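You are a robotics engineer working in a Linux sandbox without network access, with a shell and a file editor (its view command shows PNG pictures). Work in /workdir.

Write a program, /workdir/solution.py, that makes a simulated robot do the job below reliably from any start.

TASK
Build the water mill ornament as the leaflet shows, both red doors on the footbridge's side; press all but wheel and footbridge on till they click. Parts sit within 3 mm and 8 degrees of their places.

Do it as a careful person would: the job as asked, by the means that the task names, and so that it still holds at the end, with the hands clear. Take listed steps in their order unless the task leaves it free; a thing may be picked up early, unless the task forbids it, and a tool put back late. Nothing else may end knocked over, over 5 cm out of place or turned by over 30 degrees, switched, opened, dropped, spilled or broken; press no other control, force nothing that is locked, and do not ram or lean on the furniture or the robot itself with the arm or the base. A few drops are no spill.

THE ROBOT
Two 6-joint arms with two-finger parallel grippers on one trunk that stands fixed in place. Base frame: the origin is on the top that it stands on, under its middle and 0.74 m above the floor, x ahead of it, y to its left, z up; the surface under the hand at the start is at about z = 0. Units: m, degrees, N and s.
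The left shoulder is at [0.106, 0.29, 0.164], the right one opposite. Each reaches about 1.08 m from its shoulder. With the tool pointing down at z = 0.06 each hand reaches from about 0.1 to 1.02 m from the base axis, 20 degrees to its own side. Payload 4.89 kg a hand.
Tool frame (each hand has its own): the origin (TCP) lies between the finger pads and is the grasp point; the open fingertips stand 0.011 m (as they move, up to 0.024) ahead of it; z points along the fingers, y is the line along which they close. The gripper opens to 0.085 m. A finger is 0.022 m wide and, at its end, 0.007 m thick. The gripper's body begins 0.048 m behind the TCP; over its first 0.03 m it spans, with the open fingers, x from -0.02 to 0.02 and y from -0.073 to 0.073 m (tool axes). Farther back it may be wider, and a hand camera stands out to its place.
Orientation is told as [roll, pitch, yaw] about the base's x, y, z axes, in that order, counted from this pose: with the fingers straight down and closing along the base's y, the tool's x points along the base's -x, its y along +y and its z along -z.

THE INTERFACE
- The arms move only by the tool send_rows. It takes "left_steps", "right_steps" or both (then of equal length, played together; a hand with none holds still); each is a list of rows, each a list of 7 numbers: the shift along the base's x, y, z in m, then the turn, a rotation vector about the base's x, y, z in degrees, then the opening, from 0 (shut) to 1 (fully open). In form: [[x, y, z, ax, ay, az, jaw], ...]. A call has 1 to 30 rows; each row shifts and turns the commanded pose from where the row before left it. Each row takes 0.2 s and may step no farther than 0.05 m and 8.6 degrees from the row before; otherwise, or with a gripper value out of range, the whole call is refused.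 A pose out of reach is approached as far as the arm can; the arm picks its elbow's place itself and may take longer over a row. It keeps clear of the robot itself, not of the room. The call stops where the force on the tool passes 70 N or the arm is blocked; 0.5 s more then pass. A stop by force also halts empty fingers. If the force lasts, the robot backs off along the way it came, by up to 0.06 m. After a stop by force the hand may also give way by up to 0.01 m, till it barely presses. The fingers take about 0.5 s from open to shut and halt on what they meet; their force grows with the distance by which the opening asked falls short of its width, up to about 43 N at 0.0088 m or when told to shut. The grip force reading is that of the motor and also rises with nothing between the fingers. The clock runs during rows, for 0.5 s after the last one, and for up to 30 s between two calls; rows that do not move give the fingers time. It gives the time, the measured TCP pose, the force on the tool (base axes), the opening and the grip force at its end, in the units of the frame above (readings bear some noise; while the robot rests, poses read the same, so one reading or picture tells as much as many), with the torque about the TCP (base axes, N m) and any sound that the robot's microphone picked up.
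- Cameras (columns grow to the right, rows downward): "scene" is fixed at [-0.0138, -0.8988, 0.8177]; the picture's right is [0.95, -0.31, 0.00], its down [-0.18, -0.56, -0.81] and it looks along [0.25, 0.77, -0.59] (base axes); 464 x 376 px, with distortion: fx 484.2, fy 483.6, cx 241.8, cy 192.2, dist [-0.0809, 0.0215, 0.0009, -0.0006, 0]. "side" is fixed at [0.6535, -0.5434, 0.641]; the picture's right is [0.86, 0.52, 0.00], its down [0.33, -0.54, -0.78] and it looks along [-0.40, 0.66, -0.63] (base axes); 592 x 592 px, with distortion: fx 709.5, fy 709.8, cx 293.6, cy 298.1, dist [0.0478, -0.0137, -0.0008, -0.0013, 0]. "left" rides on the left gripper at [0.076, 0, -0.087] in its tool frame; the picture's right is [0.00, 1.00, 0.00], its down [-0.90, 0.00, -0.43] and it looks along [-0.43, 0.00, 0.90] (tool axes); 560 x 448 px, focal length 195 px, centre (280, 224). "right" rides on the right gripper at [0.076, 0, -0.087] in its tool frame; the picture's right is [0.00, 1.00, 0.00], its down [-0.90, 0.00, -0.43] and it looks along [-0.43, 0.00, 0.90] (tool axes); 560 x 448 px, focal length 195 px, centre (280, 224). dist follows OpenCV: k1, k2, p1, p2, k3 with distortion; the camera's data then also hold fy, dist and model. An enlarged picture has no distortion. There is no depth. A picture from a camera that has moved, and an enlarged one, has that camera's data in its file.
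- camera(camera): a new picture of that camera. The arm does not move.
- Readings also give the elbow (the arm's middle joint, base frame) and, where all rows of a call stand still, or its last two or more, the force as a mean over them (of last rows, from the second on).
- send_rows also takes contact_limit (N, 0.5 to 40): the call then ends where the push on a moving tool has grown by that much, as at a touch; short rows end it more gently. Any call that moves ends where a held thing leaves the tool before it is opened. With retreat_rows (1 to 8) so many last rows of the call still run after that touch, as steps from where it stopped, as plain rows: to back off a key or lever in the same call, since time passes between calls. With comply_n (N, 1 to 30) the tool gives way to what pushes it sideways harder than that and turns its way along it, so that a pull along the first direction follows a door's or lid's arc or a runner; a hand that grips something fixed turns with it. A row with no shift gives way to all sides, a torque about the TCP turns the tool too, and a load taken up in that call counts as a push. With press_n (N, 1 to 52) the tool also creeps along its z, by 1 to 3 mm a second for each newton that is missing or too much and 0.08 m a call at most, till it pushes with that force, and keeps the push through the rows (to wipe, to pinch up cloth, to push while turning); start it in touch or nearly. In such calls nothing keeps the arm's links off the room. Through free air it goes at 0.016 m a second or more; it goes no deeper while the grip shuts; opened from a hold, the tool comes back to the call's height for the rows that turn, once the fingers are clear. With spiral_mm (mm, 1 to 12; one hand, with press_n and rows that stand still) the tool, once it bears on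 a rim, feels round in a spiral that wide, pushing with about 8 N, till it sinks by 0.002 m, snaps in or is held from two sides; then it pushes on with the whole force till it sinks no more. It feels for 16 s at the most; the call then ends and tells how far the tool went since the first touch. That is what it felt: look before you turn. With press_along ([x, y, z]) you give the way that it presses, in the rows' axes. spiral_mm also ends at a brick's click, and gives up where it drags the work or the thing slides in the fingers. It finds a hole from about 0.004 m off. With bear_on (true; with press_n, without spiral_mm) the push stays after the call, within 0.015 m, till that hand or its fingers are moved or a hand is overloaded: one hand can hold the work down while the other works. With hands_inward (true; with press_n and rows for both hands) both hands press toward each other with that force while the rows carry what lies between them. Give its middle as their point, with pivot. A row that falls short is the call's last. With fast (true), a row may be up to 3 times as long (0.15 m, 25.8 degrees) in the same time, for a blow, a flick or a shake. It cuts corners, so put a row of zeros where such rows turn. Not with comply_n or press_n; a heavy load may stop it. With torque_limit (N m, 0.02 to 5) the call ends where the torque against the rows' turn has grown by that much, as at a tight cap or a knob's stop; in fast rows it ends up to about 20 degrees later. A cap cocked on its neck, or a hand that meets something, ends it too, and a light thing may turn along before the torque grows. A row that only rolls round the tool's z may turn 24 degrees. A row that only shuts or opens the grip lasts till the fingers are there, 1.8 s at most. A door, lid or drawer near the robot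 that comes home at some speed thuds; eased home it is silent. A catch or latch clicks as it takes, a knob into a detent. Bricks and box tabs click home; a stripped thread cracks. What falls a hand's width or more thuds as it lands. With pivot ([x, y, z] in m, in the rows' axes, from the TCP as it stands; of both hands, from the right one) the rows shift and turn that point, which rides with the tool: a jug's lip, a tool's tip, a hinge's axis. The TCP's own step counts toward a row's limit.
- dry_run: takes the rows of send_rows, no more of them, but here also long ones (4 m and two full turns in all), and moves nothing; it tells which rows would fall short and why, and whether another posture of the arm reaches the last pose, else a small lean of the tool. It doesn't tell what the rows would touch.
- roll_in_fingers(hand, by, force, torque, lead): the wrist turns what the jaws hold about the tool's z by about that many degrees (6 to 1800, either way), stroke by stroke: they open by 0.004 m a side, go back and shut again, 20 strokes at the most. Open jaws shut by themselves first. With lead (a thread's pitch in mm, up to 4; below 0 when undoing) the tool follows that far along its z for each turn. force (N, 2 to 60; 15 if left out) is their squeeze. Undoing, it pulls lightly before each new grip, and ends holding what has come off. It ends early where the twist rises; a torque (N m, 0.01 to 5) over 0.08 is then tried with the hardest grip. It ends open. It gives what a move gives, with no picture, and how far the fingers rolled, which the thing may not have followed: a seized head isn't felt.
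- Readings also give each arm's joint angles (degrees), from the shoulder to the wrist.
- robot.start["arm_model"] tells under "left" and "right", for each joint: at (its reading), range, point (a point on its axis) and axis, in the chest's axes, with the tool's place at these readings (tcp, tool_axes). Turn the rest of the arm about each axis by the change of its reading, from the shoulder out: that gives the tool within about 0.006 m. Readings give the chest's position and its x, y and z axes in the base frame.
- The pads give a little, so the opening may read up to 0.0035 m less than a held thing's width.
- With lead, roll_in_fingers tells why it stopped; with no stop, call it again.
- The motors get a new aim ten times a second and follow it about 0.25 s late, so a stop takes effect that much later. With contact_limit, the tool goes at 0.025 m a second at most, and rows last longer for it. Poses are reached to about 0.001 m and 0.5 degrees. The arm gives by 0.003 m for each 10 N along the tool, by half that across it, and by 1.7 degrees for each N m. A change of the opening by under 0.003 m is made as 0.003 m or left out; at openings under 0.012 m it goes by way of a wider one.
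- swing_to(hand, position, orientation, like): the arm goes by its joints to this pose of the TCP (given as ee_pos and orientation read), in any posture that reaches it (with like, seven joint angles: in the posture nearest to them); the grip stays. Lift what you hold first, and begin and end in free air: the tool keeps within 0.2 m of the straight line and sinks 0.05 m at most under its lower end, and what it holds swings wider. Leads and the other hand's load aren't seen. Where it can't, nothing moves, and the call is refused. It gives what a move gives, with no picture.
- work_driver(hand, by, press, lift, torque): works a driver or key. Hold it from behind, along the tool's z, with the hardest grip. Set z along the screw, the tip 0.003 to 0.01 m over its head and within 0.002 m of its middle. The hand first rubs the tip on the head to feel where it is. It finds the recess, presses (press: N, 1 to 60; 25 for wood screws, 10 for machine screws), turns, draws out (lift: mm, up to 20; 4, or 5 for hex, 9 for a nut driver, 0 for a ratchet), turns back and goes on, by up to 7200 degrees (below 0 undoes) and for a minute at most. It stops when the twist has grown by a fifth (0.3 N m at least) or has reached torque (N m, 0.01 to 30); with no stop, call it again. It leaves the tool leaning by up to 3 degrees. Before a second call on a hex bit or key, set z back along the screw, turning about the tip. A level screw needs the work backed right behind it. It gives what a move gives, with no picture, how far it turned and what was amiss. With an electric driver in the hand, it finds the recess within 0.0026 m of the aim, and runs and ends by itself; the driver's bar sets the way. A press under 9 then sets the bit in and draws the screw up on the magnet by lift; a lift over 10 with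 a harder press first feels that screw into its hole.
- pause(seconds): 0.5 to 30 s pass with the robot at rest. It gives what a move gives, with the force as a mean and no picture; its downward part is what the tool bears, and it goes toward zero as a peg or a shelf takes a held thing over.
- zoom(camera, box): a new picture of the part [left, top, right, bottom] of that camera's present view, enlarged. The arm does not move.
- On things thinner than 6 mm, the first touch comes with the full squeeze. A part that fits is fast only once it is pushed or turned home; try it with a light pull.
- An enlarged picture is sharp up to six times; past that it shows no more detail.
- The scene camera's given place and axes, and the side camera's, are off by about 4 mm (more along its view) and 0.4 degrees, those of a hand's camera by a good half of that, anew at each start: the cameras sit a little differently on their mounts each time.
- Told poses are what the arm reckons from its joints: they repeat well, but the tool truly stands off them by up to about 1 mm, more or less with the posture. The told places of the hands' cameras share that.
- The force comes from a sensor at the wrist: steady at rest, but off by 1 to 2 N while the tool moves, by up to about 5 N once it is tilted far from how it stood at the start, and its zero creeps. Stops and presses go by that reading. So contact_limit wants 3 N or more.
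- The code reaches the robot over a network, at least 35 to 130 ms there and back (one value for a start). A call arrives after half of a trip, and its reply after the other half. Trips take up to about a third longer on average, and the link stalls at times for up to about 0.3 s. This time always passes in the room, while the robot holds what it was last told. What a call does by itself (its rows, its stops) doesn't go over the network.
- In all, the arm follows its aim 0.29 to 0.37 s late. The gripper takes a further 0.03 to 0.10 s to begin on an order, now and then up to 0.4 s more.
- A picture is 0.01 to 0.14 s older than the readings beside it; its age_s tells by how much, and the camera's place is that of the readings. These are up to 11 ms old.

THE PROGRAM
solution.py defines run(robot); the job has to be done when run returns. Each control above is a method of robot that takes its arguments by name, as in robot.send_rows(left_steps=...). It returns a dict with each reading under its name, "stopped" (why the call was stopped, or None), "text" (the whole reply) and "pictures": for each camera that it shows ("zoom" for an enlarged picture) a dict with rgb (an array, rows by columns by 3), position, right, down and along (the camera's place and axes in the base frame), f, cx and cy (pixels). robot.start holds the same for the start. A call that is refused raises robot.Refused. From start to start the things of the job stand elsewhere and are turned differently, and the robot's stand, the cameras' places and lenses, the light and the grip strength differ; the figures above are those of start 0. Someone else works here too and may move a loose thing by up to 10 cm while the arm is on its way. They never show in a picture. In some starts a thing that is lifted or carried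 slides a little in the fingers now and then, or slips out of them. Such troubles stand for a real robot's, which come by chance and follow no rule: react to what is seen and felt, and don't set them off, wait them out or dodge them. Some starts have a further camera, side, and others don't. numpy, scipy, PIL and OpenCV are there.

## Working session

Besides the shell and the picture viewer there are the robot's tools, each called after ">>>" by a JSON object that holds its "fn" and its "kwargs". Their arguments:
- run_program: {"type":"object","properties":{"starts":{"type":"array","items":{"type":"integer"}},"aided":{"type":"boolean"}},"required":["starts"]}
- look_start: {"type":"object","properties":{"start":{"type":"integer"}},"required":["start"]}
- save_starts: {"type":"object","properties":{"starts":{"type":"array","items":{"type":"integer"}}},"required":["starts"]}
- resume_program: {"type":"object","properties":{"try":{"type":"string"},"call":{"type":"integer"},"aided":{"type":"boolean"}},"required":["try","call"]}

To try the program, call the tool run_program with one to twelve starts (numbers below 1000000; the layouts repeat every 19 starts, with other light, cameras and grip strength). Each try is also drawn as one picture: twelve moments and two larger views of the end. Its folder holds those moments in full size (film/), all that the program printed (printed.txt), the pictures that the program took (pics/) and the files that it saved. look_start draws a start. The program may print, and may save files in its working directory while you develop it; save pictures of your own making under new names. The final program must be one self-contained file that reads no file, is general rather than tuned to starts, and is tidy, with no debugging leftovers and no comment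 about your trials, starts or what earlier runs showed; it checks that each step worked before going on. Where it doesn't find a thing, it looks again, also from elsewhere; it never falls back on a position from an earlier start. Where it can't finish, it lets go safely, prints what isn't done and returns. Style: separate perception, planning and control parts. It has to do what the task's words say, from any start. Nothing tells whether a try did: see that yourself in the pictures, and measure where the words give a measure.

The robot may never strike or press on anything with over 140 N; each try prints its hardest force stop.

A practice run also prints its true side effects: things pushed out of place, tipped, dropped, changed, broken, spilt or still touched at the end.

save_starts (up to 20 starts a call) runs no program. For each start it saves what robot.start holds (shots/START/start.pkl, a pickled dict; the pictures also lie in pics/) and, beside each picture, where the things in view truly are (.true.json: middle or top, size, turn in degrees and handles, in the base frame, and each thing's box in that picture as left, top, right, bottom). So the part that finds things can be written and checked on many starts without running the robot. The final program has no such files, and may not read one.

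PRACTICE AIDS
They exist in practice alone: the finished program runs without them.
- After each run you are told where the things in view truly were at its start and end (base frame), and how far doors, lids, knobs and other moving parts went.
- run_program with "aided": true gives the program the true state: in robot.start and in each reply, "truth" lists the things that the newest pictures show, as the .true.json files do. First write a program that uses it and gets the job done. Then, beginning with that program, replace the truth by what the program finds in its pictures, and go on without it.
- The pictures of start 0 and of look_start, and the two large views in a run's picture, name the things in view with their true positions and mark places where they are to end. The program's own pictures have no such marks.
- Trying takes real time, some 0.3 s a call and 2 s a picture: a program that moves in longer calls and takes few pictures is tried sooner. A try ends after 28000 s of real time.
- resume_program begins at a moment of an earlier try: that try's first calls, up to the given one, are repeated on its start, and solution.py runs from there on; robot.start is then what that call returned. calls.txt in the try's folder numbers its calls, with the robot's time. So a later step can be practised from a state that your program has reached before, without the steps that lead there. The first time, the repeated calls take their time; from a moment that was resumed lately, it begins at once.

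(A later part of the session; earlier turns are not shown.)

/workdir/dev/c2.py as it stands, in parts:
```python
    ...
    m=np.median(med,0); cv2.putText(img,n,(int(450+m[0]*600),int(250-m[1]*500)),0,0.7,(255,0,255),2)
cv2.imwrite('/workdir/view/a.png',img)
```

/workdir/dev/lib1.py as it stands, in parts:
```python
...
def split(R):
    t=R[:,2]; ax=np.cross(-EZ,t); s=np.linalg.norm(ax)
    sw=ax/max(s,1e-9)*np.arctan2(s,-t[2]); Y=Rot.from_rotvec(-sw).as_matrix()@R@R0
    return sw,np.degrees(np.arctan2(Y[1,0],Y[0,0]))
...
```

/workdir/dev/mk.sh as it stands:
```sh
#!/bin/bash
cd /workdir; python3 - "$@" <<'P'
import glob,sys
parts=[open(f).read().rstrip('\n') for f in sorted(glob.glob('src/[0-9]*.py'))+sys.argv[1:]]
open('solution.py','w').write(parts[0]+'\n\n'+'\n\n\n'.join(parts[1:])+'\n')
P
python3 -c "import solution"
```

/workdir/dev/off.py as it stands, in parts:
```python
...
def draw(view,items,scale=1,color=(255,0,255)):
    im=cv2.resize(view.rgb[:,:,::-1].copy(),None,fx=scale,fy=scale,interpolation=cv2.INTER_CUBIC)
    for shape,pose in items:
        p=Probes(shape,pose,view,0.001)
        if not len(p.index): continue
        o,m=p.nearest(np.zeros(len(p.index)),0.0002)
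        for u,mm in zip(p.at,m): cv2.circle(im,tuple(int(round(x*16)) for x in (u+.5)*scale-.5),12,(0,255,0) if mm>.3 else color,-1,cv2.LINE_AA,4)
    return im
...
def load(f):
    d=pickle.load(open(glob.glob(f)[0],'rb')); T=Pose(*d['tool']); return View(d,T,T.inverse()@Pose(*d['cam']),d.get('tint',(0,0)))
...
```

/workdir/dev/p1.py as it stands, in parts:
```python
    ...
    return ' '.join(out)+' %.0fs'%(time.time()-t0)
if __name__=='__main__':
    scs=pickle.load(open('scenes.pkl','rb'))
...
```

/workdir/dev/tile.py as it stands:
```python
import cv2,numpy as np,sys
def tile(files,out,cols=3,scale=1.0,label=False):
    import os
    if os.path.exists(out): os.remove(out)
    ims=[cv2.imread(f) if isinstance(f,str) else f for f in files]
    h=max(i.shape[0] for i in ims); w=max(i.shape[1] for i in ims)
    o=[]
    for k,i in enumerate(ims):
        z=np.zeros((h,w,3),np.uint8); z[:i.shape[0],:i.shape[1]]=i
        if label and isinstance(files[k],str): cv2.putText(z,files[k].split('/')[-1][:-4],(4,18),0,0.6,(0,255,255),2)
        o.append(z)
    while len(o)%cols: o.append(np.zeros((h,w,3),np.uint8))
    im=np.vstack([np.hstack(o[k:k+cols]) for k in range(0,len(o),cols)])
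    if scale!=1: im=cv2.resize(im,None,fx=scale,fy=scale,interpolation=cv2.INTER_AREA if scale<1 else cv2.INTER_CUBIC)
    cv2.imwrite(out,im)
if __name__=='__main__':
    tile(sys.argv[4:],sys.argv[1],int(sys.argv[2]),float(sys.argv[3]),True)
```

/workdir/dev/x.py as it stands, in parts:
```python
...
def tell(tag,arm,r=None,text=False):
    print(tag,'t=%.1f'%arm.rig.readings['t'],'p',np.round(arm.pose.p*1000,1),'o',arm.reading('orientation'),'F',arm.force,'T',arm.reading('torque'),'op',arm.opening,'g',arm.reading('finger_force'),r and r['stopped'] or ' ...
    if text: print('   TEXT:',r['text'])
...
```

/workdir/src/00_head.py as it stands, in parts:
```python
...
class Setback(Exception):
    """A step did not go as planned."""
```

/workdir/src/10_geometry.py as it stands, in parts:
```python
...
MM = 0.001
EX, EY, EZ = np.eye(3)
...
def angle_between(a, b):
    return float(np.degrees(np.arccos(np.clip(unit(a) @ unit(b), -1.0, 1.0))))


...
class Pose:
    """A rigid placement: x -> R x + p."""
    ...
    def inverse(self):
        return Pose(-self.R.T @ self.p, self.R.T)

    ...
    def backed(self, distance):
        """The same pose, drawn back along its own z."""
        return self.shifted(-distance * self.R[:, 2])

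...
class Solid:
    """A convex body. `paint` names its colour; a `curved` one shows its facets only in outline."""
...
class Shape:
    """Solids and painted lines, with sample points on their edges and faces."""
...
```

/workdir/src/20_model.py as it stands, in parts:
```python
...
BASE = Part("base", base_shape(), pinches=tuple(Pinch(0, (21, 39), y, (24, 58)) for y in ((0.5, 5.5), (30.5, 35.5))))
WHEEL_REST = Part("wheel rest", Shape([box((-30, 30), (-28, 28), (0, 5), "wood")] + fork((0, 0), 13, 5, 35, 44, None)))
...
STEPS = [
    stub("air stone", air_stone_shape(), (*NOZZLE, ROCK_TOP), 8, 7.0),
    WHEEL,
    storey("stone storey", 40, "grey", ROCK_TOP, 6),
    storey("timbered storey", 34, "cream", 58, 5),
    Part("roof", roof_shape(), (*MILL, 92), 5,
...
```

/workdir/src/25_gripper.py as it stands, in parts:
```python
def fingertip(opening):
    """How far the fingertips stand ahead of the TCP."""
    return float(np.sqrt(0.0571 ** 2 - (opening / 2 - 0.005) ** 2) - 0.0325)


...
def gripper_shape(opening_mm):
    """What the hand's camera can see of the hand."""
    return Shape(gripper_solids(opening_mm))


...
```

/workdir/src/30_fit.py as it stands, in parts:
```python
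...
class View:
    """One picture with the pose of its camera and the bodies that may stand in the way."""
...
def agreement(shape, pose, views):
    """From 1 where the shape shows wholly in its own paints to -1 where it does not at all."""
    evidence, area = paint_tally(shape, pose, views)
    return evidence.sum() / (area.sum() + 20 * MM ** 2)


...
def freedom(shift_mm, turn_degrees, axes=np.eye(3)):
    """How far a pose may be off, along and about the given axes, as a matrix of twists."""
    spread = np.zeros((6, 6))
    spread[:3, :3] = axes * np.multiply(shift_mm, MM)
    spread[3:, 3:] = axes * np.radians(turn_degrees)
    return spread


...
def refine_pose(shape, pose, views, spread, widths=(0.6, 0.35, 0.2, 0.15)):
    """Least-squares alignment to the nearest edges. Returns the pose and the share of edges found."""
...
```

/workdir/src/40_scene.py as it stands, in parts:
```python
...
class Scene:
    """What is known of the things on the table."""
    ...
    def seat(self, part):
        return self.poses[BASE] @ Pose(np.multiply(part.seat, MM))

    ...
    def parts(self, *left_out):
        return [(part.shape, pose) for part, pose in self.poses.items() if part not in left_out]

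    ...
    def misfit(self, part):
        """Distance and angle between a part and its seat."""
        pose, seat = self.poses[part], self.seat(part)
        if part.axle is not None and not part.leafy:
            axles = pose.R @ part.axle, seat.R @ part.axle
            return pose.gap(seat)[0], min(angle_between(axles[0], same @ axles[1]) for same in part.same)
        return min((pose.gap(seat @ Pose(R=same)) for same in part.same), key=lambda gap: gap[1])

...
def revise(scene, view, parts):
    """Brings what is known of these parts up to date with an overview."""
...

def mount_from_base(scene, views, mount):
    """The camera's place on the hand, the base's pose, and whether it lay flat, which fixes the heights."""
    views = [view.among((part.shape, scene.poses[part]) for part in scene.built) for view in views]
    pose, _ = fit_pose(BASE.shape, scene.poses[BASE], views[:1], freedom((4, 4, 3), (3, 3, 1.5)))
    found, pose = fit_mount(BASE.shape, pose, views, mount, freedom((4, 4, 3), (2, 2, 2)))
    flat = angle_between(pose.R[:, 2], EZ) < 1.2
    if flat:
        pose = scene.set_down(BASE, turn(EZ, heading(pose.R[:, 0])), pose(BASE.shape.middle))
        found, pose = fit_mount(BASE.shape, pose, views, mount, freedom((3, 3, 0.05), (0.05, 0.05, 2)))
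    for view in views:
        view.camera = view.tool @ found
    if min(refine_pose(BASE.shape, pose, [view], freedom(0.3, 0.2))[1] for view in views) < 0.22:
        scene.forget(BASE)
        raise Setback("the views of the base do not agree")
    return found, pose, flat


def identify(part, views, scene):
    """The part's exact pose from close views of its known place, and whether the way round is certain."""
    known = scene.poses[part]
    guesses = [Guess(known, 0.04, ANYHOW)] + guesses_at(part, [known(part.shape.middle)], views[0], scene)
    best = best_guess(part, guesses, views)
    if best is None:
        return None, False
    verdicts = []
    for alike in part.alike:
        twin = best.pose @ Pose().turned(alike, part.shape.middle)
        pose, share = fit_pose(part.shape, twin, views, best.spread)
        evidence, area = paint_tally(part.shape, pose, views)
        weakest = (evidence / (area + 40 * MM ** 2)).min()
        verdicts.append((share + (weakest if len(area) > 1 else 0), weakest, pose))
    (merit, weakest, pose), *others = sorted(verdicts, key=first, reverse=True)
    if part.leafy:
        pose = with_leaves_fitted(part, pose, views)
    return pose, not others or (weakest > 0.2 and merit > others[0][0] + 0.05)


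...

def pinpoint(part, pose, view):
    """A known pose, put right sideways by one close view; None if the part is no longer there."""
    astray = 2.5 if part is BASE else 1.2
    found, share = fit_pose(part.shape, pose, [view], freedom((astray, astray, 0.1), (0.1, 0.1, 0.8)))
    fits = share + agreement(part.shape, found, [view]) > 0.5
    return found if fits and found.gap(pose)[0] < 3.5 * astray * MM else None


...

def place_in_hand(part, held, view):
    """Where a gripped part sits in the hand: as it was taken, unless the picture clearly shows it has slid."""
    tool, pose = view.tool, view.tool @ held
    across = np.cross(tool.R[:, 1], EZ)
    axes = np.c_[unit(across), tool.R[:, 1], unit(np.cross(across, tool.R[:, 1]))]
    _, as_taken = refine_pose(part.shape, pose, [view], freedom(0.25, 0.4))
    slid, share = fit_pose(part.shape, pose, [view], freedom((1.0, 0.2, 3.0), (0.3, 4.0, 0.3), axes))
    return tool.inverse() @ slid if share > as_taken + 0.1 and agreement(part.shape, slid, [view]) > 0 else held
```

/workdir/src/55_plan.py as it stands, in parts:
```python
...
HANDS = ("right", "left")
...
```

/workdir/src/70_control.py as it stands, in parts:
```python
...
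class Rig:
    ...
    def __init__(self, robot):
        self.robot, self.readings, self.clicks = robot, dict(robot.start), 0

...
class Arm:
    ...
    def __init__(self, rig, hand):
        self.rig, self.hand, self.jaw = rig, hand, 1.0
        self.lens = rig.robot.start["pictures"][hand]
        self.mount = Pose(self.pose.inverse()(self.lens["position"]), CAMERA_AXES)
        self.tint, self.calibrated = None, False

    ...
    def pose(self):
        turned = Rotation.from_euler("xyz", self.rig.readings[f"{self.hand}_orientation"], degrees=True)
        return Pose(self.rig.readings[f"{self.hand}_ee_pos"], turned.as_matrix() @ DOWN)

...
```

```bash
cd /workdir/dev && df -h /workdir | tail -1; ls ../runs/011_start18/pics | head -5; du -sh ../runs; cat > log.py <<'E'
import pickle, time, traceback
np.set_printoptions(suppress=True,linewidth=200,precision=2)
_LOG=open('log.txt','w'); _RIG=[None]; _N=[0]; _CALLS=[0]
_TN={'base':'ornament rock base','stone storey':'stone mill storey','timbered storey':'timbered mill storey','roof':'mill roof','wheel':'mill wheel','air stone':'air stone','green plant':'green plastic plant','red plant':'red plastic plant','wheel rest':'wooden wheel rest'}
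def _log(*a):
    print('%d/%.0f'%(_CALLS[0],_RIG[0].readings['t']) if _RIG[0] else '',*a,file=_LOG,flush=True)
def _ps(P): return 'None' if P is None else '[%s|%s]'%(' '.join('%.1f'%x for x in P.p*1000),' '.join('%.1f'%x for x in Rotation.from_matrix(P.R).as_euler('xyz',degrees=True)))
def _d(A,B):
    if A is None or B is None: return 'None'
    return 'd[%s|%s]'%(' '.join('%.1f'%x for x in (B.p-A.p)*1000),' '.join('%.1f'%x for x in Rotation.from_matrix(B.R@A.R.T).as_rotvec(degrees=True)))
def _truth(part,P):
    t=[x for x in _RIG[0].readings.get('truth',[]) if x['name']==_TN.get(part.name,part.name)]
    if not t: return ''
    if P is None: return 'T%s'%t[0]['centre']
    return 'T-err%s tilt%s yaw%s'%(np.round((P(part.shape.middle)-t[0]['centre'])*1000,1),t[0]['tilt'],t[0]['yaw'])
def _shape_name(s):
    for p in [BASE,WHEEL_REST]+STEPS:
        if p.shape is s: return p.name
    for k in range(87):
        if k in _OPEN and gripper_shape(k) is s: return k
_OPEN=set()
def _pack(x):
    if isinstance(x,View): return ('View',dict(jpg=cv2.imencode('.jpg',x.rgb[:,:,::-1],[cv2.IMWRITE_JPEG_QUALITY,97,cv2.IMWRITE_JPEG_SAMPLING_FACTOR,cv2.IMWRITE_JPEG_SAMPLING_FACTOR_444])[1],f=x.f,cx=x.centre[0]+.5,cy=x.centre[1]+.5,tool=_pack(x.tool),mount=_pack(x.tool.inverse()@x.camera),tint=x.tint,screens=[(_shape_name(s),_pack(P)) for s,P in x.screens]))
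    if isinstance(x,Pose): return ('Pose',(x.p,x.R))
    if isinstance(x,Part): return ('Part',x.name)
    if isinstance(x,Scene): return ('Scene',dict(board=_pack(x.board),leaflet=_pack(x.leaflet),clutter=[s.corners for s,_ in x.clutter],poses={p.name:_pack(P) for p,P in x.poses.items()},built=[p.name for p in x.built],clicked=[p.name for p in x.clicked]))
    if isinstance(x,(list,tuple)): return ('list',[_pack(y) for y in x])
    return ('raw',x)
def _record(name,tell):
    f=globals()[name]
    def g(*a):
        _N[0]+=1; n=_N[0]; args=_pack(a); t0=time.process_time(); before=[copy.copy(x.poses) for x in a if isinstance(x,Scene)]; r=None
        try:
            r=f(*a); _log('#%d'%n,name,tell(r,*a,*before),'%.1fs'%(time.process_time()-t0)); return r
        finally: pickle.dump(dict(name=name,args=args,result=_pack(r),truth=_RIG[0].readings.get('truth')),open('r%03d_%s.pkl'%(n,name),'wb'))
    globals()[name]=g
def _tell_revise(r,sc,v,parts,before):
    return ' '.join('%s:%s%s %s'%(p.name,'moved ' if p in before else '',_ps(sc.poses.get(p)),_truth(p,sc.poses.get(p))) for p in parts if (p not in sc.poses or p not in before or (before[p] is not sc.poses[p] and p not in sc.built)))
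def _q(part,P,views): return '' if P is None else 'sh%.2f ag%.2f'%(refine_pose(part.shape,P,views,freedom(.05,.05),(0.15,))[1],agreement(part.shape,P,views))
_record('revise',_tell_revise)
_record('mount_from_base',lambda r,sc,vs,m,b:'%s %s %s'%(_d(m,r[0]),_ps(r[1]),r[2]))
_record('identify',lambda r,p,vs,sc,b:'%s n%d %s sure=%s %s %s %s'%(p.name,len(vs),_ps(r[0]),r[1],_d(b[p],r[0]),_q(p,r[0],vs),_truth(p,r[0])))
_record('pinpoint',lambda r,p,P,v:'%s %s %s %s'%(p.name,_d(P,r),_q(p,r,[v]),_truth(p,r)))
_record('place_in_hand',lambda r,p,H,v:'%s %s %s %s'%(p.name,_d(v.tool@H,v.tool@r),_q(p,v.tool@r,[v]),_truth(p,v.tool@r)))
def _wrap(cls,name,before=None,after=None):
    f=getattr(cls,name)
    def g(self,*a,**k):
        if before: before(self,*a,**k)
        t0=time.process_time(); r=f(self,*a,**k); self._dt=time.process_time()-t0
        if after: after(self,r,*a,**k)
        return r
    setattr(cls,name,g)
def _called(self,r,control,**k):
    _RIG[0]=self; _CALLS[0]+=1
    for h in HANDS: _OPEN.add(round(self.readings[h+'_opening']/MM))
    extra=[l for l in r['text'].split('\n') if l.startswith(('heard','the right tool','the left tool')) or 'short' in l or (l.startswith('stopped') and 'as much as was asked' not in l)]
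    if extra: _log('   !',extra)
_wrap(Rig,'call',after=_called)
_F=lambda a:np.array(a.rig.readings[a.hand+'_contact_force'])
_wrap(Arm,'feel_to',after=lambda s,r,goal,**k:(r or np.linalg.norm(s.pose.p-goal.p)>0.0007 or k) and _log('   feel',r,'off',(s.pose.p-goal.p)*1000,'F',_F(s),k.get('step','')))
_wrap(Arm,'trim',after=lambda s,r,goal:_log('   trim',_d(goal,s.pose)))
_wrap(Arm,'press',before=lambda s,*a,**k:setattr(s,'_p0',s.pose),after=lambda s,r,f,**k:_log('   press',f,k or '',_d(s._p0,s.pose),'F',_F(s)))
_wrap(Arm,'set_opening',after=lambda s,r,o:o==0 and _log('   shut',s.rig.readings[s.hand+'_opening'],s.rig.readings[s.hand+'_finger_force'],'F',_F(s)))
_lean=lambda T:angle_between(T.R[:,2],-EZ)
_wrap(Hands,'carry_out',before=lambda s,m:_log('MOVE',m.part.name,m.hand,'cost %.1f lean %.0f/%.0f w%.0f gap%.1f'%(m.cost,_lean(m.grip.start@m.grip.tool),_lean(m.goal@m.grip.tool),m.grip.width,m.grip.gap),'tip',m.grip.tool.backed(-fingertip(m.grip.width*MM)).p*1000,'to',_ps(m.goal)))
_wrap(Hands,'press_home',before=lambda s,p:_log('PRESS',p.name,'misfit',np.multiply(s.scene.misfit(p),(1000,1))))
_wrap(Scene,'is_seated',after=lambda s,r,p:s.misfit(p)[0]<0.02 and _log('   seated',r,_d(s.seat(p),s.poses[p])))
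for _n in ('next_move','base_move','way_down'): _wrap(Planner,_n,after=lambda s,r,*a:s._dt>3 and _log('   plan %.1fs'%s._dt))
def _sb(self,*a):
    Exception.__init__(self,*a); _log('SETBACK',*a,'@',' < '.join(f.name for f in traceback.extract_stack()[-2:-7:-1]))
Setback.__init__=_sb
_run=run
def run(robot):
    try: _run(robot)
    finally: _log('END cpu %.0f'%time.process_time())
E
cat >> off.py <<'E'
PARTS={p.name:p for p in [BASE,WHEEL_REST]+STEPS}
def unpack(x):
    k,d=x
    if k=='View':
        pic=dict(d,rgb=cv2.imdecode(d['jpg'],1)[:,:,::-1].copy())
        return View(pic,unpack(d['tool']),unpack(d['mount']),d['tint'],[(PARTS[n].shape if n in PARTS else gripper_shape(85 if n is None else n),unpack(P)) for n,P in d['screens']])
    if k=='Pose': return Pose(*d)
    if k=='Part': return PARTS[d]
    if k=='Scene':
        sc=Scene(); sc.board=unpack(d['board']); sc.leaflet=unpack(d['leaflet']); sc.clutter=[(Shape([Solid(c/MM)],spacing=6.0),Pose()) for c in d['clutter']]
        sc.poses={PARTS[n]:unpack(P) for n,P in d['poses'].items()}; sc.built=[PARTS[n] for n in d['built']]; sc.clicked={PARTS[n] for n in d['clicked']}; return sc
    if k=='list': return [unpack(y) for y in d]
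    return d
def rec(run,n):
    f=glob.glob('/workdir/runs/%s*/r%03d_*.pkl'%(run,int(n)))[0]; d=pickle.load(open(f,'rb')); return d['name'],unpack(d['args']),unpack(d['result']),d['truth']
E
cat > show.py <<'E'
from off import *
def pics(run,n):
    name,a,r,t=rec(run,n)
    if name=='identify': ims=[draw(v,[(a[0].shape,r[0] or a[2].poses[a[0]])]) for v in a[1]]
    elif name=='pinpoint': ims=[draw(a[2],[(a[0].shape,r or a[1])])]
    elif name=='place_in_hand': ims=[draw(a[2],[(a[0].shape,a[2].tool@r)])]
    elif name=='revise': revise(*a); ims=[draw(a[1],a[0].parts())]
    elif name=='mount_from_base':
        for v in a[1]: v.camera=v.tool@(r[0] if r else a[2])
        ims=[draw(v,[(BASE.shape,r[1] if r else a[0].poses[BASE])]) for v in a[1]]
    for im in ims: cv2.putText(im,'%s %s'%(n,name),(4,18),0,0.6,(0,255,255),2)
    return ims
if __name__=='__main__':
    ims=[i for n in sys.argv[2:] for i in pics(sys.argv[1],n)]
    cols=min(len(ims),3 if len(ims)!=4 else 2); tile(ims,'/workdir/view/a.png',cols,min(1,1400/(cols*ims[0].shape[1])))
E
cd .. && bash dev/mk.sh dev/log.py; rm -f log.txt; cd dev; (OMP_NUM_THREADS=1 python3 p1.py > p1.out 2>&1 &)
```

```text
/dev/vda        252G  2.0G   80G   3% /
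000_left.json
000_left.png
000_right.json
000_right.png
000_scene.json
407M	../runs
```

>>> {"fn": "run_program", "kwargs": {"starts": [2], "aided": true}}

```text
start 2: the program ran to its end; ended at 458 s after 231 calls; force stops 0; side effects: none; picture: runs/014_start2/film.png
truly, at the start (base frame, m): ornament rock base middle [0.304, 0.051, 0.038], turned -90.0 degrees; mill wheel middle [0.284, -0.148, 0.047], turned -90.0 degrees; footbridge middle [0.384, -0.153, 0.019], turned -90.0 degrees; air stone middle [0.492, 0.094, 0.016], turned -145.0 degrees; stone mill storey middle [0.353, 0.281, 0.032], turned -174.0 degrees; timbered mill storey middle [0.436, 0.254, 0.029], turned -46.0 degrees; mill roof middle [0.434, 0.168, 0.03], turned -90.0 degrees; chimney pot middle [0.342, -0.143, 0.016], turned 102.0 degrees; green plastic plant middle [0.472, -0.032, 0.015], turned 37.0 degrees; red plastic plant middle [0.448, -0.078, 0.015], turned -2.0 degrees; orange towel middle [0.439, 0.519, 0.022], its own corners [[0.529, 0.53, 0.003], [0.446, 0.619, 0.003], [0.355, 0.63, 0.022], [0.358, 0.391, 0.005]], 30% lying open; water mill leaflet middle [0.645, 0.056, 0.133], turned -90.0 degrees; wooden wheel rest middle [0.284, -0.148, 0.031], turned -90.0 degrees; blue project board middle [0.354, 0.052, 0.005], turned -90.0 degrees
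truly, at the end (base frame, m): ornament rock base middle [0.305, 0.052, 0.038], turned -90.0 degrees; mill wheel middle [0.324, 0.021, 0.061], turned -90.0 degrees; footbridge middle [0.384, -0.153, 0.019], turned -90.0 degrees; air stone middle [0.328, -0.021, 0.038], turned -75.0 degrees; stone mill storey middle [0.324, 0.083, 0.05], turned -90.0 degrees; timbered mill storey middle [0.436, 0.254, 0.029], turned -46.0 degrees; mill roof middle [0.428, 0.107, 0.03], turned -84.0 degrees; chimney pot middle [0.342, -0.143, 0.016], turned 102.0 degrees; green plastic plant middle [0.472, -0.032, 0.015], turned 37.0 degrees; red plastic plant middle [0.448, -0.078, 0.015], turned -2.0 degrees; water mill leaflet middle [0.645, 0.056, 0.133], turned -90.0 degrees; orange towel middle [0.439, 0.519, 0.022], its own corners [[0.529, 0.53, 0.003], [0.446, 0.619, 0.003], [0.355, 0.63, 0.022], [0.358, 0.391, 0.005]], 30% lying open; blue project board middle [0.354, 0.053, 0.005], turned -90.0 degrees
Setback: the air stone was not caught.
Setback: something is in the way.
The air stone is on.
The wheel is on.
Setback: something is in the way.
The stone storey is on.
Setback: the timbered storey is not as it seemed.
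Setback: the timbered storey is not as it seemed.
Setback: no clear path.
Setback: no clear path.
Setback: no clear path.
Setback: no clear path.
Setback: no clear path.
Setback: no clear path.
Setback: no clear path.
Setback: no clear path.
Could not clear the hand: a pose is out of reach.
Not done: timbered storey, roof, chimney pot, footbridge, green plant, red plant.
```

```bash
cd /workdir; cut -c1-260 runs/014_start2/log.txt; cat dev/p1.out
```

```text
9/11 #1 revise base:[306.4 53.2 11.7|0.3 -1.2 -89.8] T-err[5.3 4.  2.7] tilt0 yaw-90.0 0.6s
18/33 #2 mount_from_base d[-0.0 -1.1 3.6|0.1 -0.0 0.2] [306.0 51.1 9.0|-0.0 0.1 -90.1] True 1.6s
18/33 #3 revise wheel rest:[285.7 -144.5 6.6|-2.2 2.1 -179.6] T-err[ 0.9  2.7 -2.4] tilt0 yaw-90.0 air stone:[498.0 85.0 17.0|96.9 -52.8 -154.9] T-err[0.4 0.4 0.2] tilt90 yaw-145.0 wheel:[284.1 -146.7 44.9|0.0 2.0 -90.0] T-err[ 0.1  1.3 -2.1] tilt0 yaw-90.0 st
23/54 #4 identify air stone n2 [498.4 85.4 16.0|89.0 -48.1 -144.4] sure=True d[0.4 0.5 -1.0|6.7 -1.5 4.5] sh0.61 ag0.82 T-err[0.1 0.5 0.1] tilt90 yaw-145.0 0.6s
23/54 MOVE air stone right cost 9.1 lean 37/52 w14 gap5.0 tip [ 0.   -2.29 13.26] to [452.9 75.9 9.0|0.0 0.0 30.0]
28/70 #5 pinpoint air stone d[-0.1 -0.4 -0.1|-0.2 -0.1 -0.3] sh0.65 ag0.73 T-err[0.  0.1 0. ] tilt90 yaw-145.0 0.1s
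30/75    feel False off [-0.28 -0.34 -0.59] F [-0.3  1.1  0.5] 
31/77    feel False off [0.02 1.03 0.37] F [-0.4  1.1  1.3] 0.002
32/79    shut 0.0136 48.6 F [-0.7  1.3  1. ]
35/90    feel False off [ 0.3  -0.24  0.81] F [2.  1.3 1.7] 
36/90 #6 place_in_hand air stone d[0.0 0.0 0.0|0.0 0.0 0.0] sh0.38 ag0.51 T-err[ 1.4 -0.3  2.8] tilt3 yaw-74.0 0.1s
38/93    trim d[0.2 -0.0 0.0|-0.0 -0.2 -0.2]
40/96    feel True off [ 0.4  -0.14  6.11] F [1.3 1.5 0.4] 0.001
46/108 #7 identify air stone n2 [452.0 76.6 9.6|0.0 -0.2 26.7] sure=True d[-0.9 0.7 0.6|0.1 -0.1 -3.3] sh0.50 ag0.49 T-err[0.9 0.5 0.6] tilt0 yaw-73.0 0.7s
46/108 MOVE air stone right cost 1.6 lean 0/0 w14 gap5.0 tip [ 0. -0.  5.] to [327.9 -20.9 26.8|-0.1 0.1 -120.1]
49/118    feel False off [ 0.28 -0.5  -0.45] F [0.4 0.3 0.4] 
50/118 #8 pinpoint air stone d[-0.2 -0.7 -0.4|-0.0 -0.1 0.0] sh0.58 ag0.80 T-err[ 0.7 -0.2  0.2] tilt0 yaw-73.0 0.1s
52/123    feel False off [0.02 0.49 0.53] F [0.8 0.2 3.8] 
53/124    feel True off [ 0.08  0.37 12.33] F [0.4 0.6 1.2] 0.002
56/131 SETBACK the air stone was not caught @ grasp < carry_out < g < make_move < build_in
61/137 #9 revise  0.2s
61/137 #10 revise air stone:[451.1 77.7 9.4|1.5 -0.8 63.8] T-err[0.3 1.4 0.4] tilt0 yaw-73.0 roof:moved [428.4 108.7 9.0|0.1 0.9 -84.2] T-err[0.4 1.4 0. ] tilt0 yaw-84.0 1.7s
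65/145 #11 identify air stone n2 [452.5 77.0 9.2|0.3 0.1 -29.1] sure=True d[1.4 -0.7 -0.2|-1.5 0.6 -92.8] sh0.45 ag0.61 T-err[1.5 0.9 0.2] tilt0 yaw-73.0 0.7s
65/145    plan 6.4s
65/145 MOVE air stone right cost 5.6 lean 15/15 w14 gap5.0 tip [0.   9.37 7.43] to [327.9 -20.9 26.8|-0.1 0.0 -150.1]
69/162 #12 pinpoint air stone d[-0.9 -1.3 -0.0|-0.0 0.2 0.5] sh0.61 ag0.77 T-err[ 0.6 -0.4  0.2] tilt0 yaw-73.0 0.1s
71/167    feel False off [-0.54  0.67  0.69] F [-0.5  0.6  0.4] 
72/169    feel False off [-0.03  0.15  0.  ] F [0.1 0.5 0.8] 0.002
73/171    shut 0.0136 48.6 F [-0.5  0.6  0.4]
77/180 #13 place_in_hand air stone d[0.0 0.0 0.0|0.0 0.0 0.0] sh0.32 ag0.47 T-err[-0.   0.3 -0.3] tilt0 yaw-75.0 0.0s
78/180 #14 pinpoint base d[0.8 -1.5 0.4|-0.3 -0.2 0.1] sh0.36 ag0.52 T-err[ 5.6 -0.   0.4] tilt0 yaw-90.0 0.2s
81/184    trim d[0.1 0.2 -0.4|0.1 -0.2 -0.0]
83/188    feel True off [-0.06  0.35  9.27] F [-0.6  0.8  0.1] 0.001
84/189    press 6  d[-0.3 0.1 -2.9|0.0 0.0 0.0] F [-1.   0.2  0.3]
88/196 #15 place_in_hand air stone d[0.0 0.0 0.0|0.0 0.0 0.0] sh0.32 ag0.50 T-err[ 0.2 -0.4 -0.6] tilt1 yaw-75.0 0.1s
89/196 #16 pinpoint base d[0.4 -0.0 0.3|-0.2 -0.2 -0.1] sh0.35 ag0.53 T-err[4.9 0.  0.7] tilt0 yaw-90.0 0.2s
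94/203    trim d[-0.1 0.6 -0.1|0.2 0.0 0.0]
98/210    feel True off [-0.54  0.54  2.9 ] F [-0.8  1.1  1.5] 0.001
99/212    press 10  d[0.0 0.2 -0.3|0.3 -0.1 0.1] F [-2.6 -2.5 11.9]
100/213    ! ['heard: snap']
100/213    press 16  d[0.0 -0.3 -1.1|0.4 0.1 0.0] F [-3.3 -0.9 14.2]
102/220    feel False off [ 0.13  0.33 -4.18] F [-0.3  0.5 -0.3] 
102/220 SETBACK something is in the way @ reach < withdraw < let_go < insert < carry_out
107/225 #17 revise  0.1s
107/225 #18 revise  0.4s
112/227 #19 revise  0.1s
112/227 #20 revise  0.3s
116/234 #21 identify wheel n2 [284.5 -146.4 44.7|0.3 0.7 -89.3] sure=True d[0.4 0.3 -0.2|-1.3 -0.3 0.8] sh0.36 ag0.82 T-err[ 0.5  1.6 -2.3] tilt0 yaw-90.0 0.7s
116/234 MOVE wheel right cost 1.1 lean 0/0 w18 gap5.0 tip [0. 0. 9.] to [324.8 19.9 61.8|0.3 -0.3 -90.1]
119/241 #22 pinpoint wheel d[-0.2 -0.7 0.5|0.0 0.1 -0.8] sh0.60 ag0.82 T-err[ 0.3  0.8 -1.8] tilt0 yaw-90.0 0.0s
121/246    feel False off [ 0.67 -0.32 -0.45] F [-0.3  0.4  0.4] 
122/248    feel False off [0.14 0.07 0.15] F [-0.3  0.2  0.8] 0.002
123/250    shut 0.0181 48.8 F [0.2 0.7 1. ]
126/259    feel False off [-0.6   0.16  0.42] F [0.1 0.3 0.3] 
127/259 #23 place_in_hand wheel d[0.0 0.0 0.0|0.0 0.0 0.0] sh0.27 ag0.57 T-err[ 0.3 -0.1 -1.8] tilt1 yaw-90.0 0.0s
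128/259 #24 pinpoint base d[-0.8 1.4 -0.3|0.4 0.3 0.1] sh0.53 ag0.67 T-err[4.2 0.3 0.4] tilt0 yaw-90.0 0.2s
130/262    trim d[-0.1 0.1 0.5|0.3 -0.1 -0.1]
131/266    feel False off [-0.12 -0.51  1.5 ] F [-0.4  0.1  3. ] 0.001
138/284 #25 identify wheel n2 [323.7 21.2 59.3|-0.2 -0.2 -89.2] sure=True d[-0.6 0.2 -1.9|-0.3 0.3 0.8] sh0.39 ag0.83 T-err[-0.3  1.2 -1.7] tilt0 yaw-90.0 0.5s
138/284    seated True d[-0.6 0.2 -1.9|-0.3 0.3 0.8]
144/292 #26 revise  0.1s
144/292 #27 revise  0.3s
148/299 #28 identify stone storey n2 [353.2 282.2 9.4|-0.5 -0.1 -174.2] sure=False d[0.0 -0.3 -0.1|0.7 -0.6 -0.7] sh0.52 ag0.91 T-err[ 0.3  1.1 -0.1] tilt0 yaw-174.0 0.7s
150/304 #29 identify stone storey n3 [353.2 282.0 9.6|-0.2 -0.2 -174.3] sure=False d[-0.1 -0.5 0.1|0.4 -0.5 -0.7] sh0.43 ag0.92 T-err[0.2 1.  0.1] tilt0 yaw-174.0 0.9s
152/308 #30 identify stone storey n4 [353.1 282.0 9.6|-0.2 -0.3 -174.3] sure=True d[-0.1 -0.5 0.1|0.4 -0.4 -0.7] sh0.44 ag0.91 T-err[0.2 1.  0.1] tilt0 yaw-174.0 1.2s
152/308 MOVE stone storey right cost 1.4 lean 0/0 w50 gap5.0 tip [0. 0. 7.] to [324.3 83.0 27.5|0.1 0.1 -90.0]
156/324    feel False off [ 0.65 -0.3   0.45] F [0.  0.2 0.5] 
157/324 #31 pinpoint stone storey d[0.6 -0.7 -0.0|-0.0 -0.2 0.0] sh0.55 ag0.85 T-err[0.7 0.3 0. ] tilt0 yaw-174.0 0.0s
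160/331    feel False off [-0.06 -0.96 -0.01] F [0.4 0.2 0.5] 0.002
161/333    shut 0.05 48.4 F [0.3 0.4 0.6]
166/349 #32 place_in_hand stone storey d[0.0 0.0 0.0|0.0 0.0 0.0] sh0.26 ag0.77 T-err[0.  0.4 0.5] tilt0 yaw-90.0 0.1s
167/349 #33 pinpoint base d[0.6 -0.2 0.0|0.1 -0.1 0.1] sh0.52 ag0.63 T-err[4.8 0.1 0.4] tilt0 yaw-90.0 0.2s
169/352    trim d[0.0 0.1 0.4|-0.1 0.2 0.0]
171/356    feel True off [-0.26  0.17  4.05] F [-0.2  0.6  1.3] 0.001
172/358    press 10  d[0.1 0.1 -0.2|0.2 0.2 0.1] F [-1.1 -1.8  8.4]
173/359    press 16  d[0.1 -0.1 -0.1|0.2 0.0 -0.0] F [-2.3 -1.  14.9]
174/361    press 22  d[-0.1 0.1 0.0|0.0 -0.1 -0.0] F [-1.  -2.  19.7]
176/368    feel False off [-0.03 -0.73 -8.5 ] F [ 0.1 -0.1  0. ] 
176/368 SETBACK something is in the way @ reach < withdraw < let_go < insert < carry_out
181/372 #34 revise  0.1s
181/372 #35 revise  0.4s
185/378 #36 identify stone storey n2 [324.5 83.1 27.0|-0.1 0.3 -89.8] sure=True d[-0.3 0.3 -0.6|0.1 0.3 0.2] sh0.50 ag0.79 T-err[ 0.5  0.  -1.5] tilt0 yaw-90.0 1.5s
185/378    seated True d[-0.3 0.3 -0.6|0.1 0.3 0.2]
185/378 PRESS stone storey misfit [0.71 0.38]
186/381    shut 0.0 39.6 F [ 0.  -0.5  0. ]
188/383 #37 pinpoint stone storey d[0.2 0.4 0.2|0.0 0.1 -0.0] sh0.54 ag0.83 T-err[ 0.8  0.4 -1.3] tilt0 yaw-90.0 0.1s
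190/389    feel False off [-0.37  0.46  0.68] F [ 0.3 -0.5  0.7] 
192/392    feel True off [-0.37  0.26  5.18] F [0.3 0.4 1.1] 0.001
193/394    press 15  d[0.2 0.5 -0.3|0.2 0.0 0.1] F [-1.8 -1.4 14.6]
194/395    press 25  d[0.2 0.2 -0.1|0.1 0.0 0.0] F [-2.8 -1.5 23.9]
195/397    ! ['heard: snap']
195/397    press 35  d[-0.5 -0.3 -0.9|-0.2 -0.0 -0.0] F [-2.  -4.6 33.7]
198/407    feel False off [-1.28 -0.82 -0.5 ] F [ 0.3  0.  -0.2] 
203/409 #38 revise  0.1s
203/409 #39 revise  0.4s
207/417 #40 identify timbered storey n2 [436.1 254.4 8.2|0.3 0.6 -46.1] sure=False d[-0.6 0.7 -1.9|1.6 0.9 0.1] sh0.55 ag0.66 T-err[ 0.1  0.1 -1.3] tilt0 yaw-46.0 0.8s
209/422 #41 identify timbered storey n3 [436.3 254.2 8.3|0.3 0.2 -46.0] sure=False d[-0.3 0.5 -1.9|1.3 0.6 0.1] sh0.56 ag0.65 T-err[ 0.2  0.  -1.2] tilt0 yaw-46.0 1.0s
211/426 #42 identify timbered storey n4 [436.2 254.3 8.4|0.2 0.4 -46.1] sure=False d[-0.5 0.6 -1.7|1.3 0.8 0.1] sh0.49 ag0.70 T-err[ 0.2  0.1 -1.1] tilt0 yaw-46.0 1.3s
211/426 SETBACK the timbered storey is not as it seemed @ inspect < build_in < take_step < build < run
216/433 #43 revise  0.1s
216/433 #44 revise timbered storey:[437.4 254.7 8.2|-0.2 -0.8 -46.4] T-err[ 1.2  1.  -1.3] tilt0 yaw-46.0 0.9s
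220/442 #45 identify timbered storey n2 [436.0 254.2 9.1|0.1 0.3 -46.0] sure=False d[-1.4 -0.5 0.8|1.0 0.6 0.4] sh0.54 ag0.72 T-err[ 0.   0.1 -0.4] tilt0 yaw-46.0 0.7s
222/445 #46 identify timbered storey n3 [436.2 254.3 8.5|0.2 0.7 -46.0] sure=False d[-1.2 -0.5 0.3|1.4 0.8 0.5] sh0.46 ag0.70 T-err[ 0.2 -0.  -1. ] tilt0 yaw-46.0 0.9s
224/449 #47 identify timbered storey n4 [436.2 254.2 8.5|0.2 0.6 -46.0] sure=False d[-1.2 -0.6 0.2|1.3 0.7 0.4] sh0.44 ag0.72 T-err[ 0.2 -0.1 -1. ] tilt0 yaw-46.0 1.3s
224/449 SETBACK the timbered storey is not as it seemed @ inspect < build_in < take_step < build < run
229/453 #48 revise  0.1s
229/453 #49 revise timbered storey:[437.7 254.7 9.2|-0.2 -0.9 -46.1] T-err[ 1.4  0.9 -0.3] tilt0 yaw-46.0 0.9s
231/458 SETBACK no clear path @ crossing < travel < inspect < build_in < take_step
231/458 SETBACK no clear path @ crossing < travel < overview < survey < take_step
231/458 SETBACK no clear path @ crossing < travel < overview < survey < take_step
231/458 SETBACK no clear path @ crossing < travel < overview < survey < take_step
231/458 SETBACK no clear path @ crossing < travel < overview < survey < take_step
231/458 SETBACK no clear path @ crossing < travel < overview < survey < take_step
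231/458 SETBACK no clear path @ crossing < travel < overview < survey < take_step
231/458 SETBACK no clear path @ crossing < travel < overview < survey < take_step
231/458 SETBACK a pose is out of reach @ follow < move < park < finish < run
231/458 END cpu 50
25 red(9.1 38/60) bas(1.2 7/0) d50/7 air(7.0 30/60) air(1.6 0/0) whe(1.1 0/0) sto(1.6 0/0) tim(1.2 0/0) roo(1.5 0/0) chi(6.5 43/45) chi(1.6 0/0) foo(1.5 0/0) gre(8.4 38/60) gre(4.1 15/15) press:r7 red(4.2 15/15) 28s
19 bas(1.3 0/0) d10/60 air(8.3 38/52) air(1.6 0/0) whe(1.1 0/0) sto(1.4 0/0) tim(1.5 0/0) roo(1.2 0/0) chi(6.5 43/45) chi(1.6 0/0) foo(1.6 0/0) gre(8.4 38/60) gre(4.1 15/15) press:r7 red(7.8 45/52) red(4.1 15/15) 21s
20 bas(1.3 0/0) d78/60 air(1.1 0/0) air(7.0 30/60) air(1.6 0/0) whe(1.1 0/0) sto(1.3 0/0) tim(1.6 0/0) roo(1.4 0/0) chi(4.3 2/2) chi(6.5 43/45) chi(1.6 0/0) foo(1.6 0/0) gre(7.8 45/52) gre(5.0 15/15) press:r7 red(7.8 45/52) red(4.2 15/15) 26s
22 bas(1.3 0/0) d22/70 air(9.0 37/52) air(1.6 0/0) whe(1.1 0/0) sto(1.6 0/0) tim(1.5 0/0) roo(1.4 0/0) chi(7.0 28/60) chi(1.6 0/0) foo(1.7 0/0) gre(1.3 0/0) <left> gre(12.4 53/45) gre(4.0 15/15) press:l7 red(8.4 53/45) red(4.1 15/15) 25s
23 bas(1.3 0/0) d0/70 air(1.1 0/0) air(7.0 60/30) air(1.6 0/0) whe(1.2 0/0) sto(1.4 0/0) tim(1.6 0/0) roo(1.7 0/0) chi(1.1 2/2) <left> chi(10.9 28/60) chi(1.6 0/0) foo(1.5 0/0) <right> gre(12.4 53/45) gre(4.2 15/15) press:r7 red(8.4 53/45) red(4.1 15/15) 27s
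24 bas(1.3 0/0) d0/70 air(1.5 8/8) air(7.0 30/60) air(1.6 0/0) whe(1.1 0/0) sto(1.2 0/0) tim(1.6 0/0) roo(1.4 0/0) chi(1.2 2/2) chi(6.5 43/45) chi(1.6 0/0) foo(1.6 0/0) gre(1.3 0/0) gre(7.8 45/52) gre(4.0 15/15) press:r7 red(7.8 45/52) red(4.1 15/15) 30s
26 bas(1.3 0/0) d22/70 air(7.1 30/60) air(1.6 0/0) whe(1.1 0/0) sto(1.6 0/0) !!SETBACK no clear path ['  File "/workdir/dev/p1.py", line 26, in inspect', '    else: go(T)', '          ~~^^^', '  File "/workdir/dev/p1.py", line 18, in go'] 11s
27 air(7.3 38/52) air(1.6 0/0) whe(1.1 0/0) sto(1.3 0/0) tim(1.5 0/0) roo(1.2 0/0) chi(6.5 43/45) chi(1.6 0/0) foo(1.7 0/0) gre(7.8 45/52) gre(4.0 15/15) press:r7 red(7.8 45/52) red(4.1 15/15) 16s
28 bas(1.2 0/0) d0/20 air(9.0 38/52) air(1.6 0/0) whe(1.1 0/0) sto(1.3 0/0) tim(1.6 0/0) roo(1.4 0/0) chi(6.9 28/60) chi(1.6 0/0) foo(1.7 0/0) !!SETBACK no clear path ['  File "/workdir/dev/p1.py", line 26, in inspect', '    else: go(T)', '          ~~^^^', '  File "/workdir/dev/p1.py", line 18, in go'] 18s
29 !!cal3 bas(1.6 1/7) d54/7 air(1.1 0/0) air(7.1 30/60) air(1.6 0/0) whe(1.2 1/0) sto(1.2 0/0) tim(1.2 0/0) roo(1.6 0/0) chi(6.9 43/45) chi(1.6 0/0) foo(1.7 0/0) gre(1.2 0/0) gre(7.8 45/52) gre(4.0 15/15) press:r7 red(7.8 45/52) red(4.1 15/15) 24s
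31 air(7.1 30/60) air(1.6 0/0) whe(1.1 0/0) <left> sto(7.0 9/8) tim(1.6 0/0) roo(1.5 0/0) chi(1.1 2/2) chi(7.0 28/60) chi(1.6 0/0) foo(2.3 7/7) gre(1.3 0/0) gre(7.8 45/52) gre(4.2 15/15) press:l7 red(7.8 45/52) red(4.0 15/15) 32s
33 air(1.5 0/0) air(9.4 38/52) air(1.6 0/0) whe(1.1 0/0) sto(1.2 0/0) tim(1.4 0/0) roo(1.2 0/0) chi(3.7 2/2) chi(6.5 43/45) chi(1.6 0/0) foo(1.7 0/0) gre(1.3 0/0) gre(8.4 38/60) gre(4.1 15/15) press:r7 red(8.4 53/45) red(4.0 15/15) 22s
34 bas(1.2 0/0) d40/40 air(7.2 30/60) air(1.6 0/0) whe(1.2 0/0) sto(1.3 0/0) tim(1.2 0/0) roo(1.4 0/0) chi(5.4 8/8) chi(6.5 43/45) !!SETBACK no clear path ['  File "/workdir/dev/p1.py", line 26, in inspect', '    else: go(T)', '          ~~^^^', '  File "/workdir/dev/p1.py", line 18, in go'] 10s
```

View /workdir/runs/014_start2/film.png

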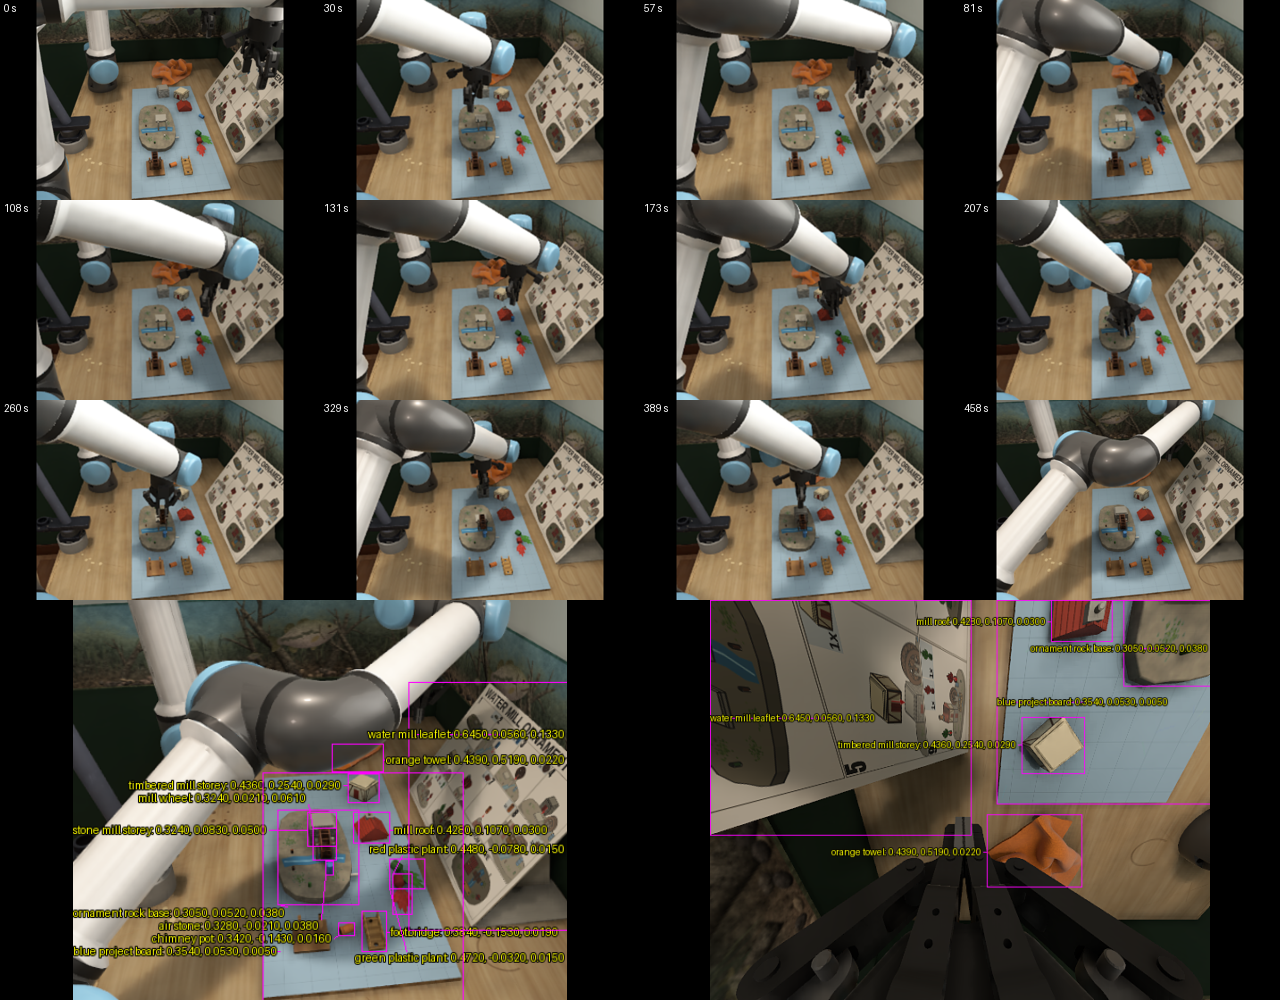

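```bash
cd /workdir/dev && cat > tr.py <<'E'
import sys,glob,pickle
last={}
for f in sorted(glob.glob('/workdir/runs/%s*/r*.pkl'%sys.argv[1])):
    d=pickle.load(open(f,'rb'))
    for t in d['truth'] or []:
        if len(sys.argv)>2 and sys.argv[2] not in t['name']: continue
        v=(t.get('centre'),t.get('yaw'),t.get('tilt'))
        o=last.get(t['name'])
        if o is None and len(sys.argv)>2 or (o and (max(abs(a-b) for a,b in zip(o[0][0],v[0]))>0.0015 or abs(o[0][1]-v[1])>2)): print(f.split('/')[-1][:12],t['name'],v,'(last seen %s)'%(o and o[1]))
        last[t['name']]=(v,f.split('/')[-1][:4])
E
python3 tr.py 014 roof; OMP_NUM_THREADS=1 python3 show.py 014 21 42
```

```text
r001_revise. mill roof ([0.434, 0.168, 0.03], -90.0, 0) (last seen None)
r005_pinpoin mill roof ([0.43, 0.106, 0.03], -84.0, 0) (last seen r004)
```

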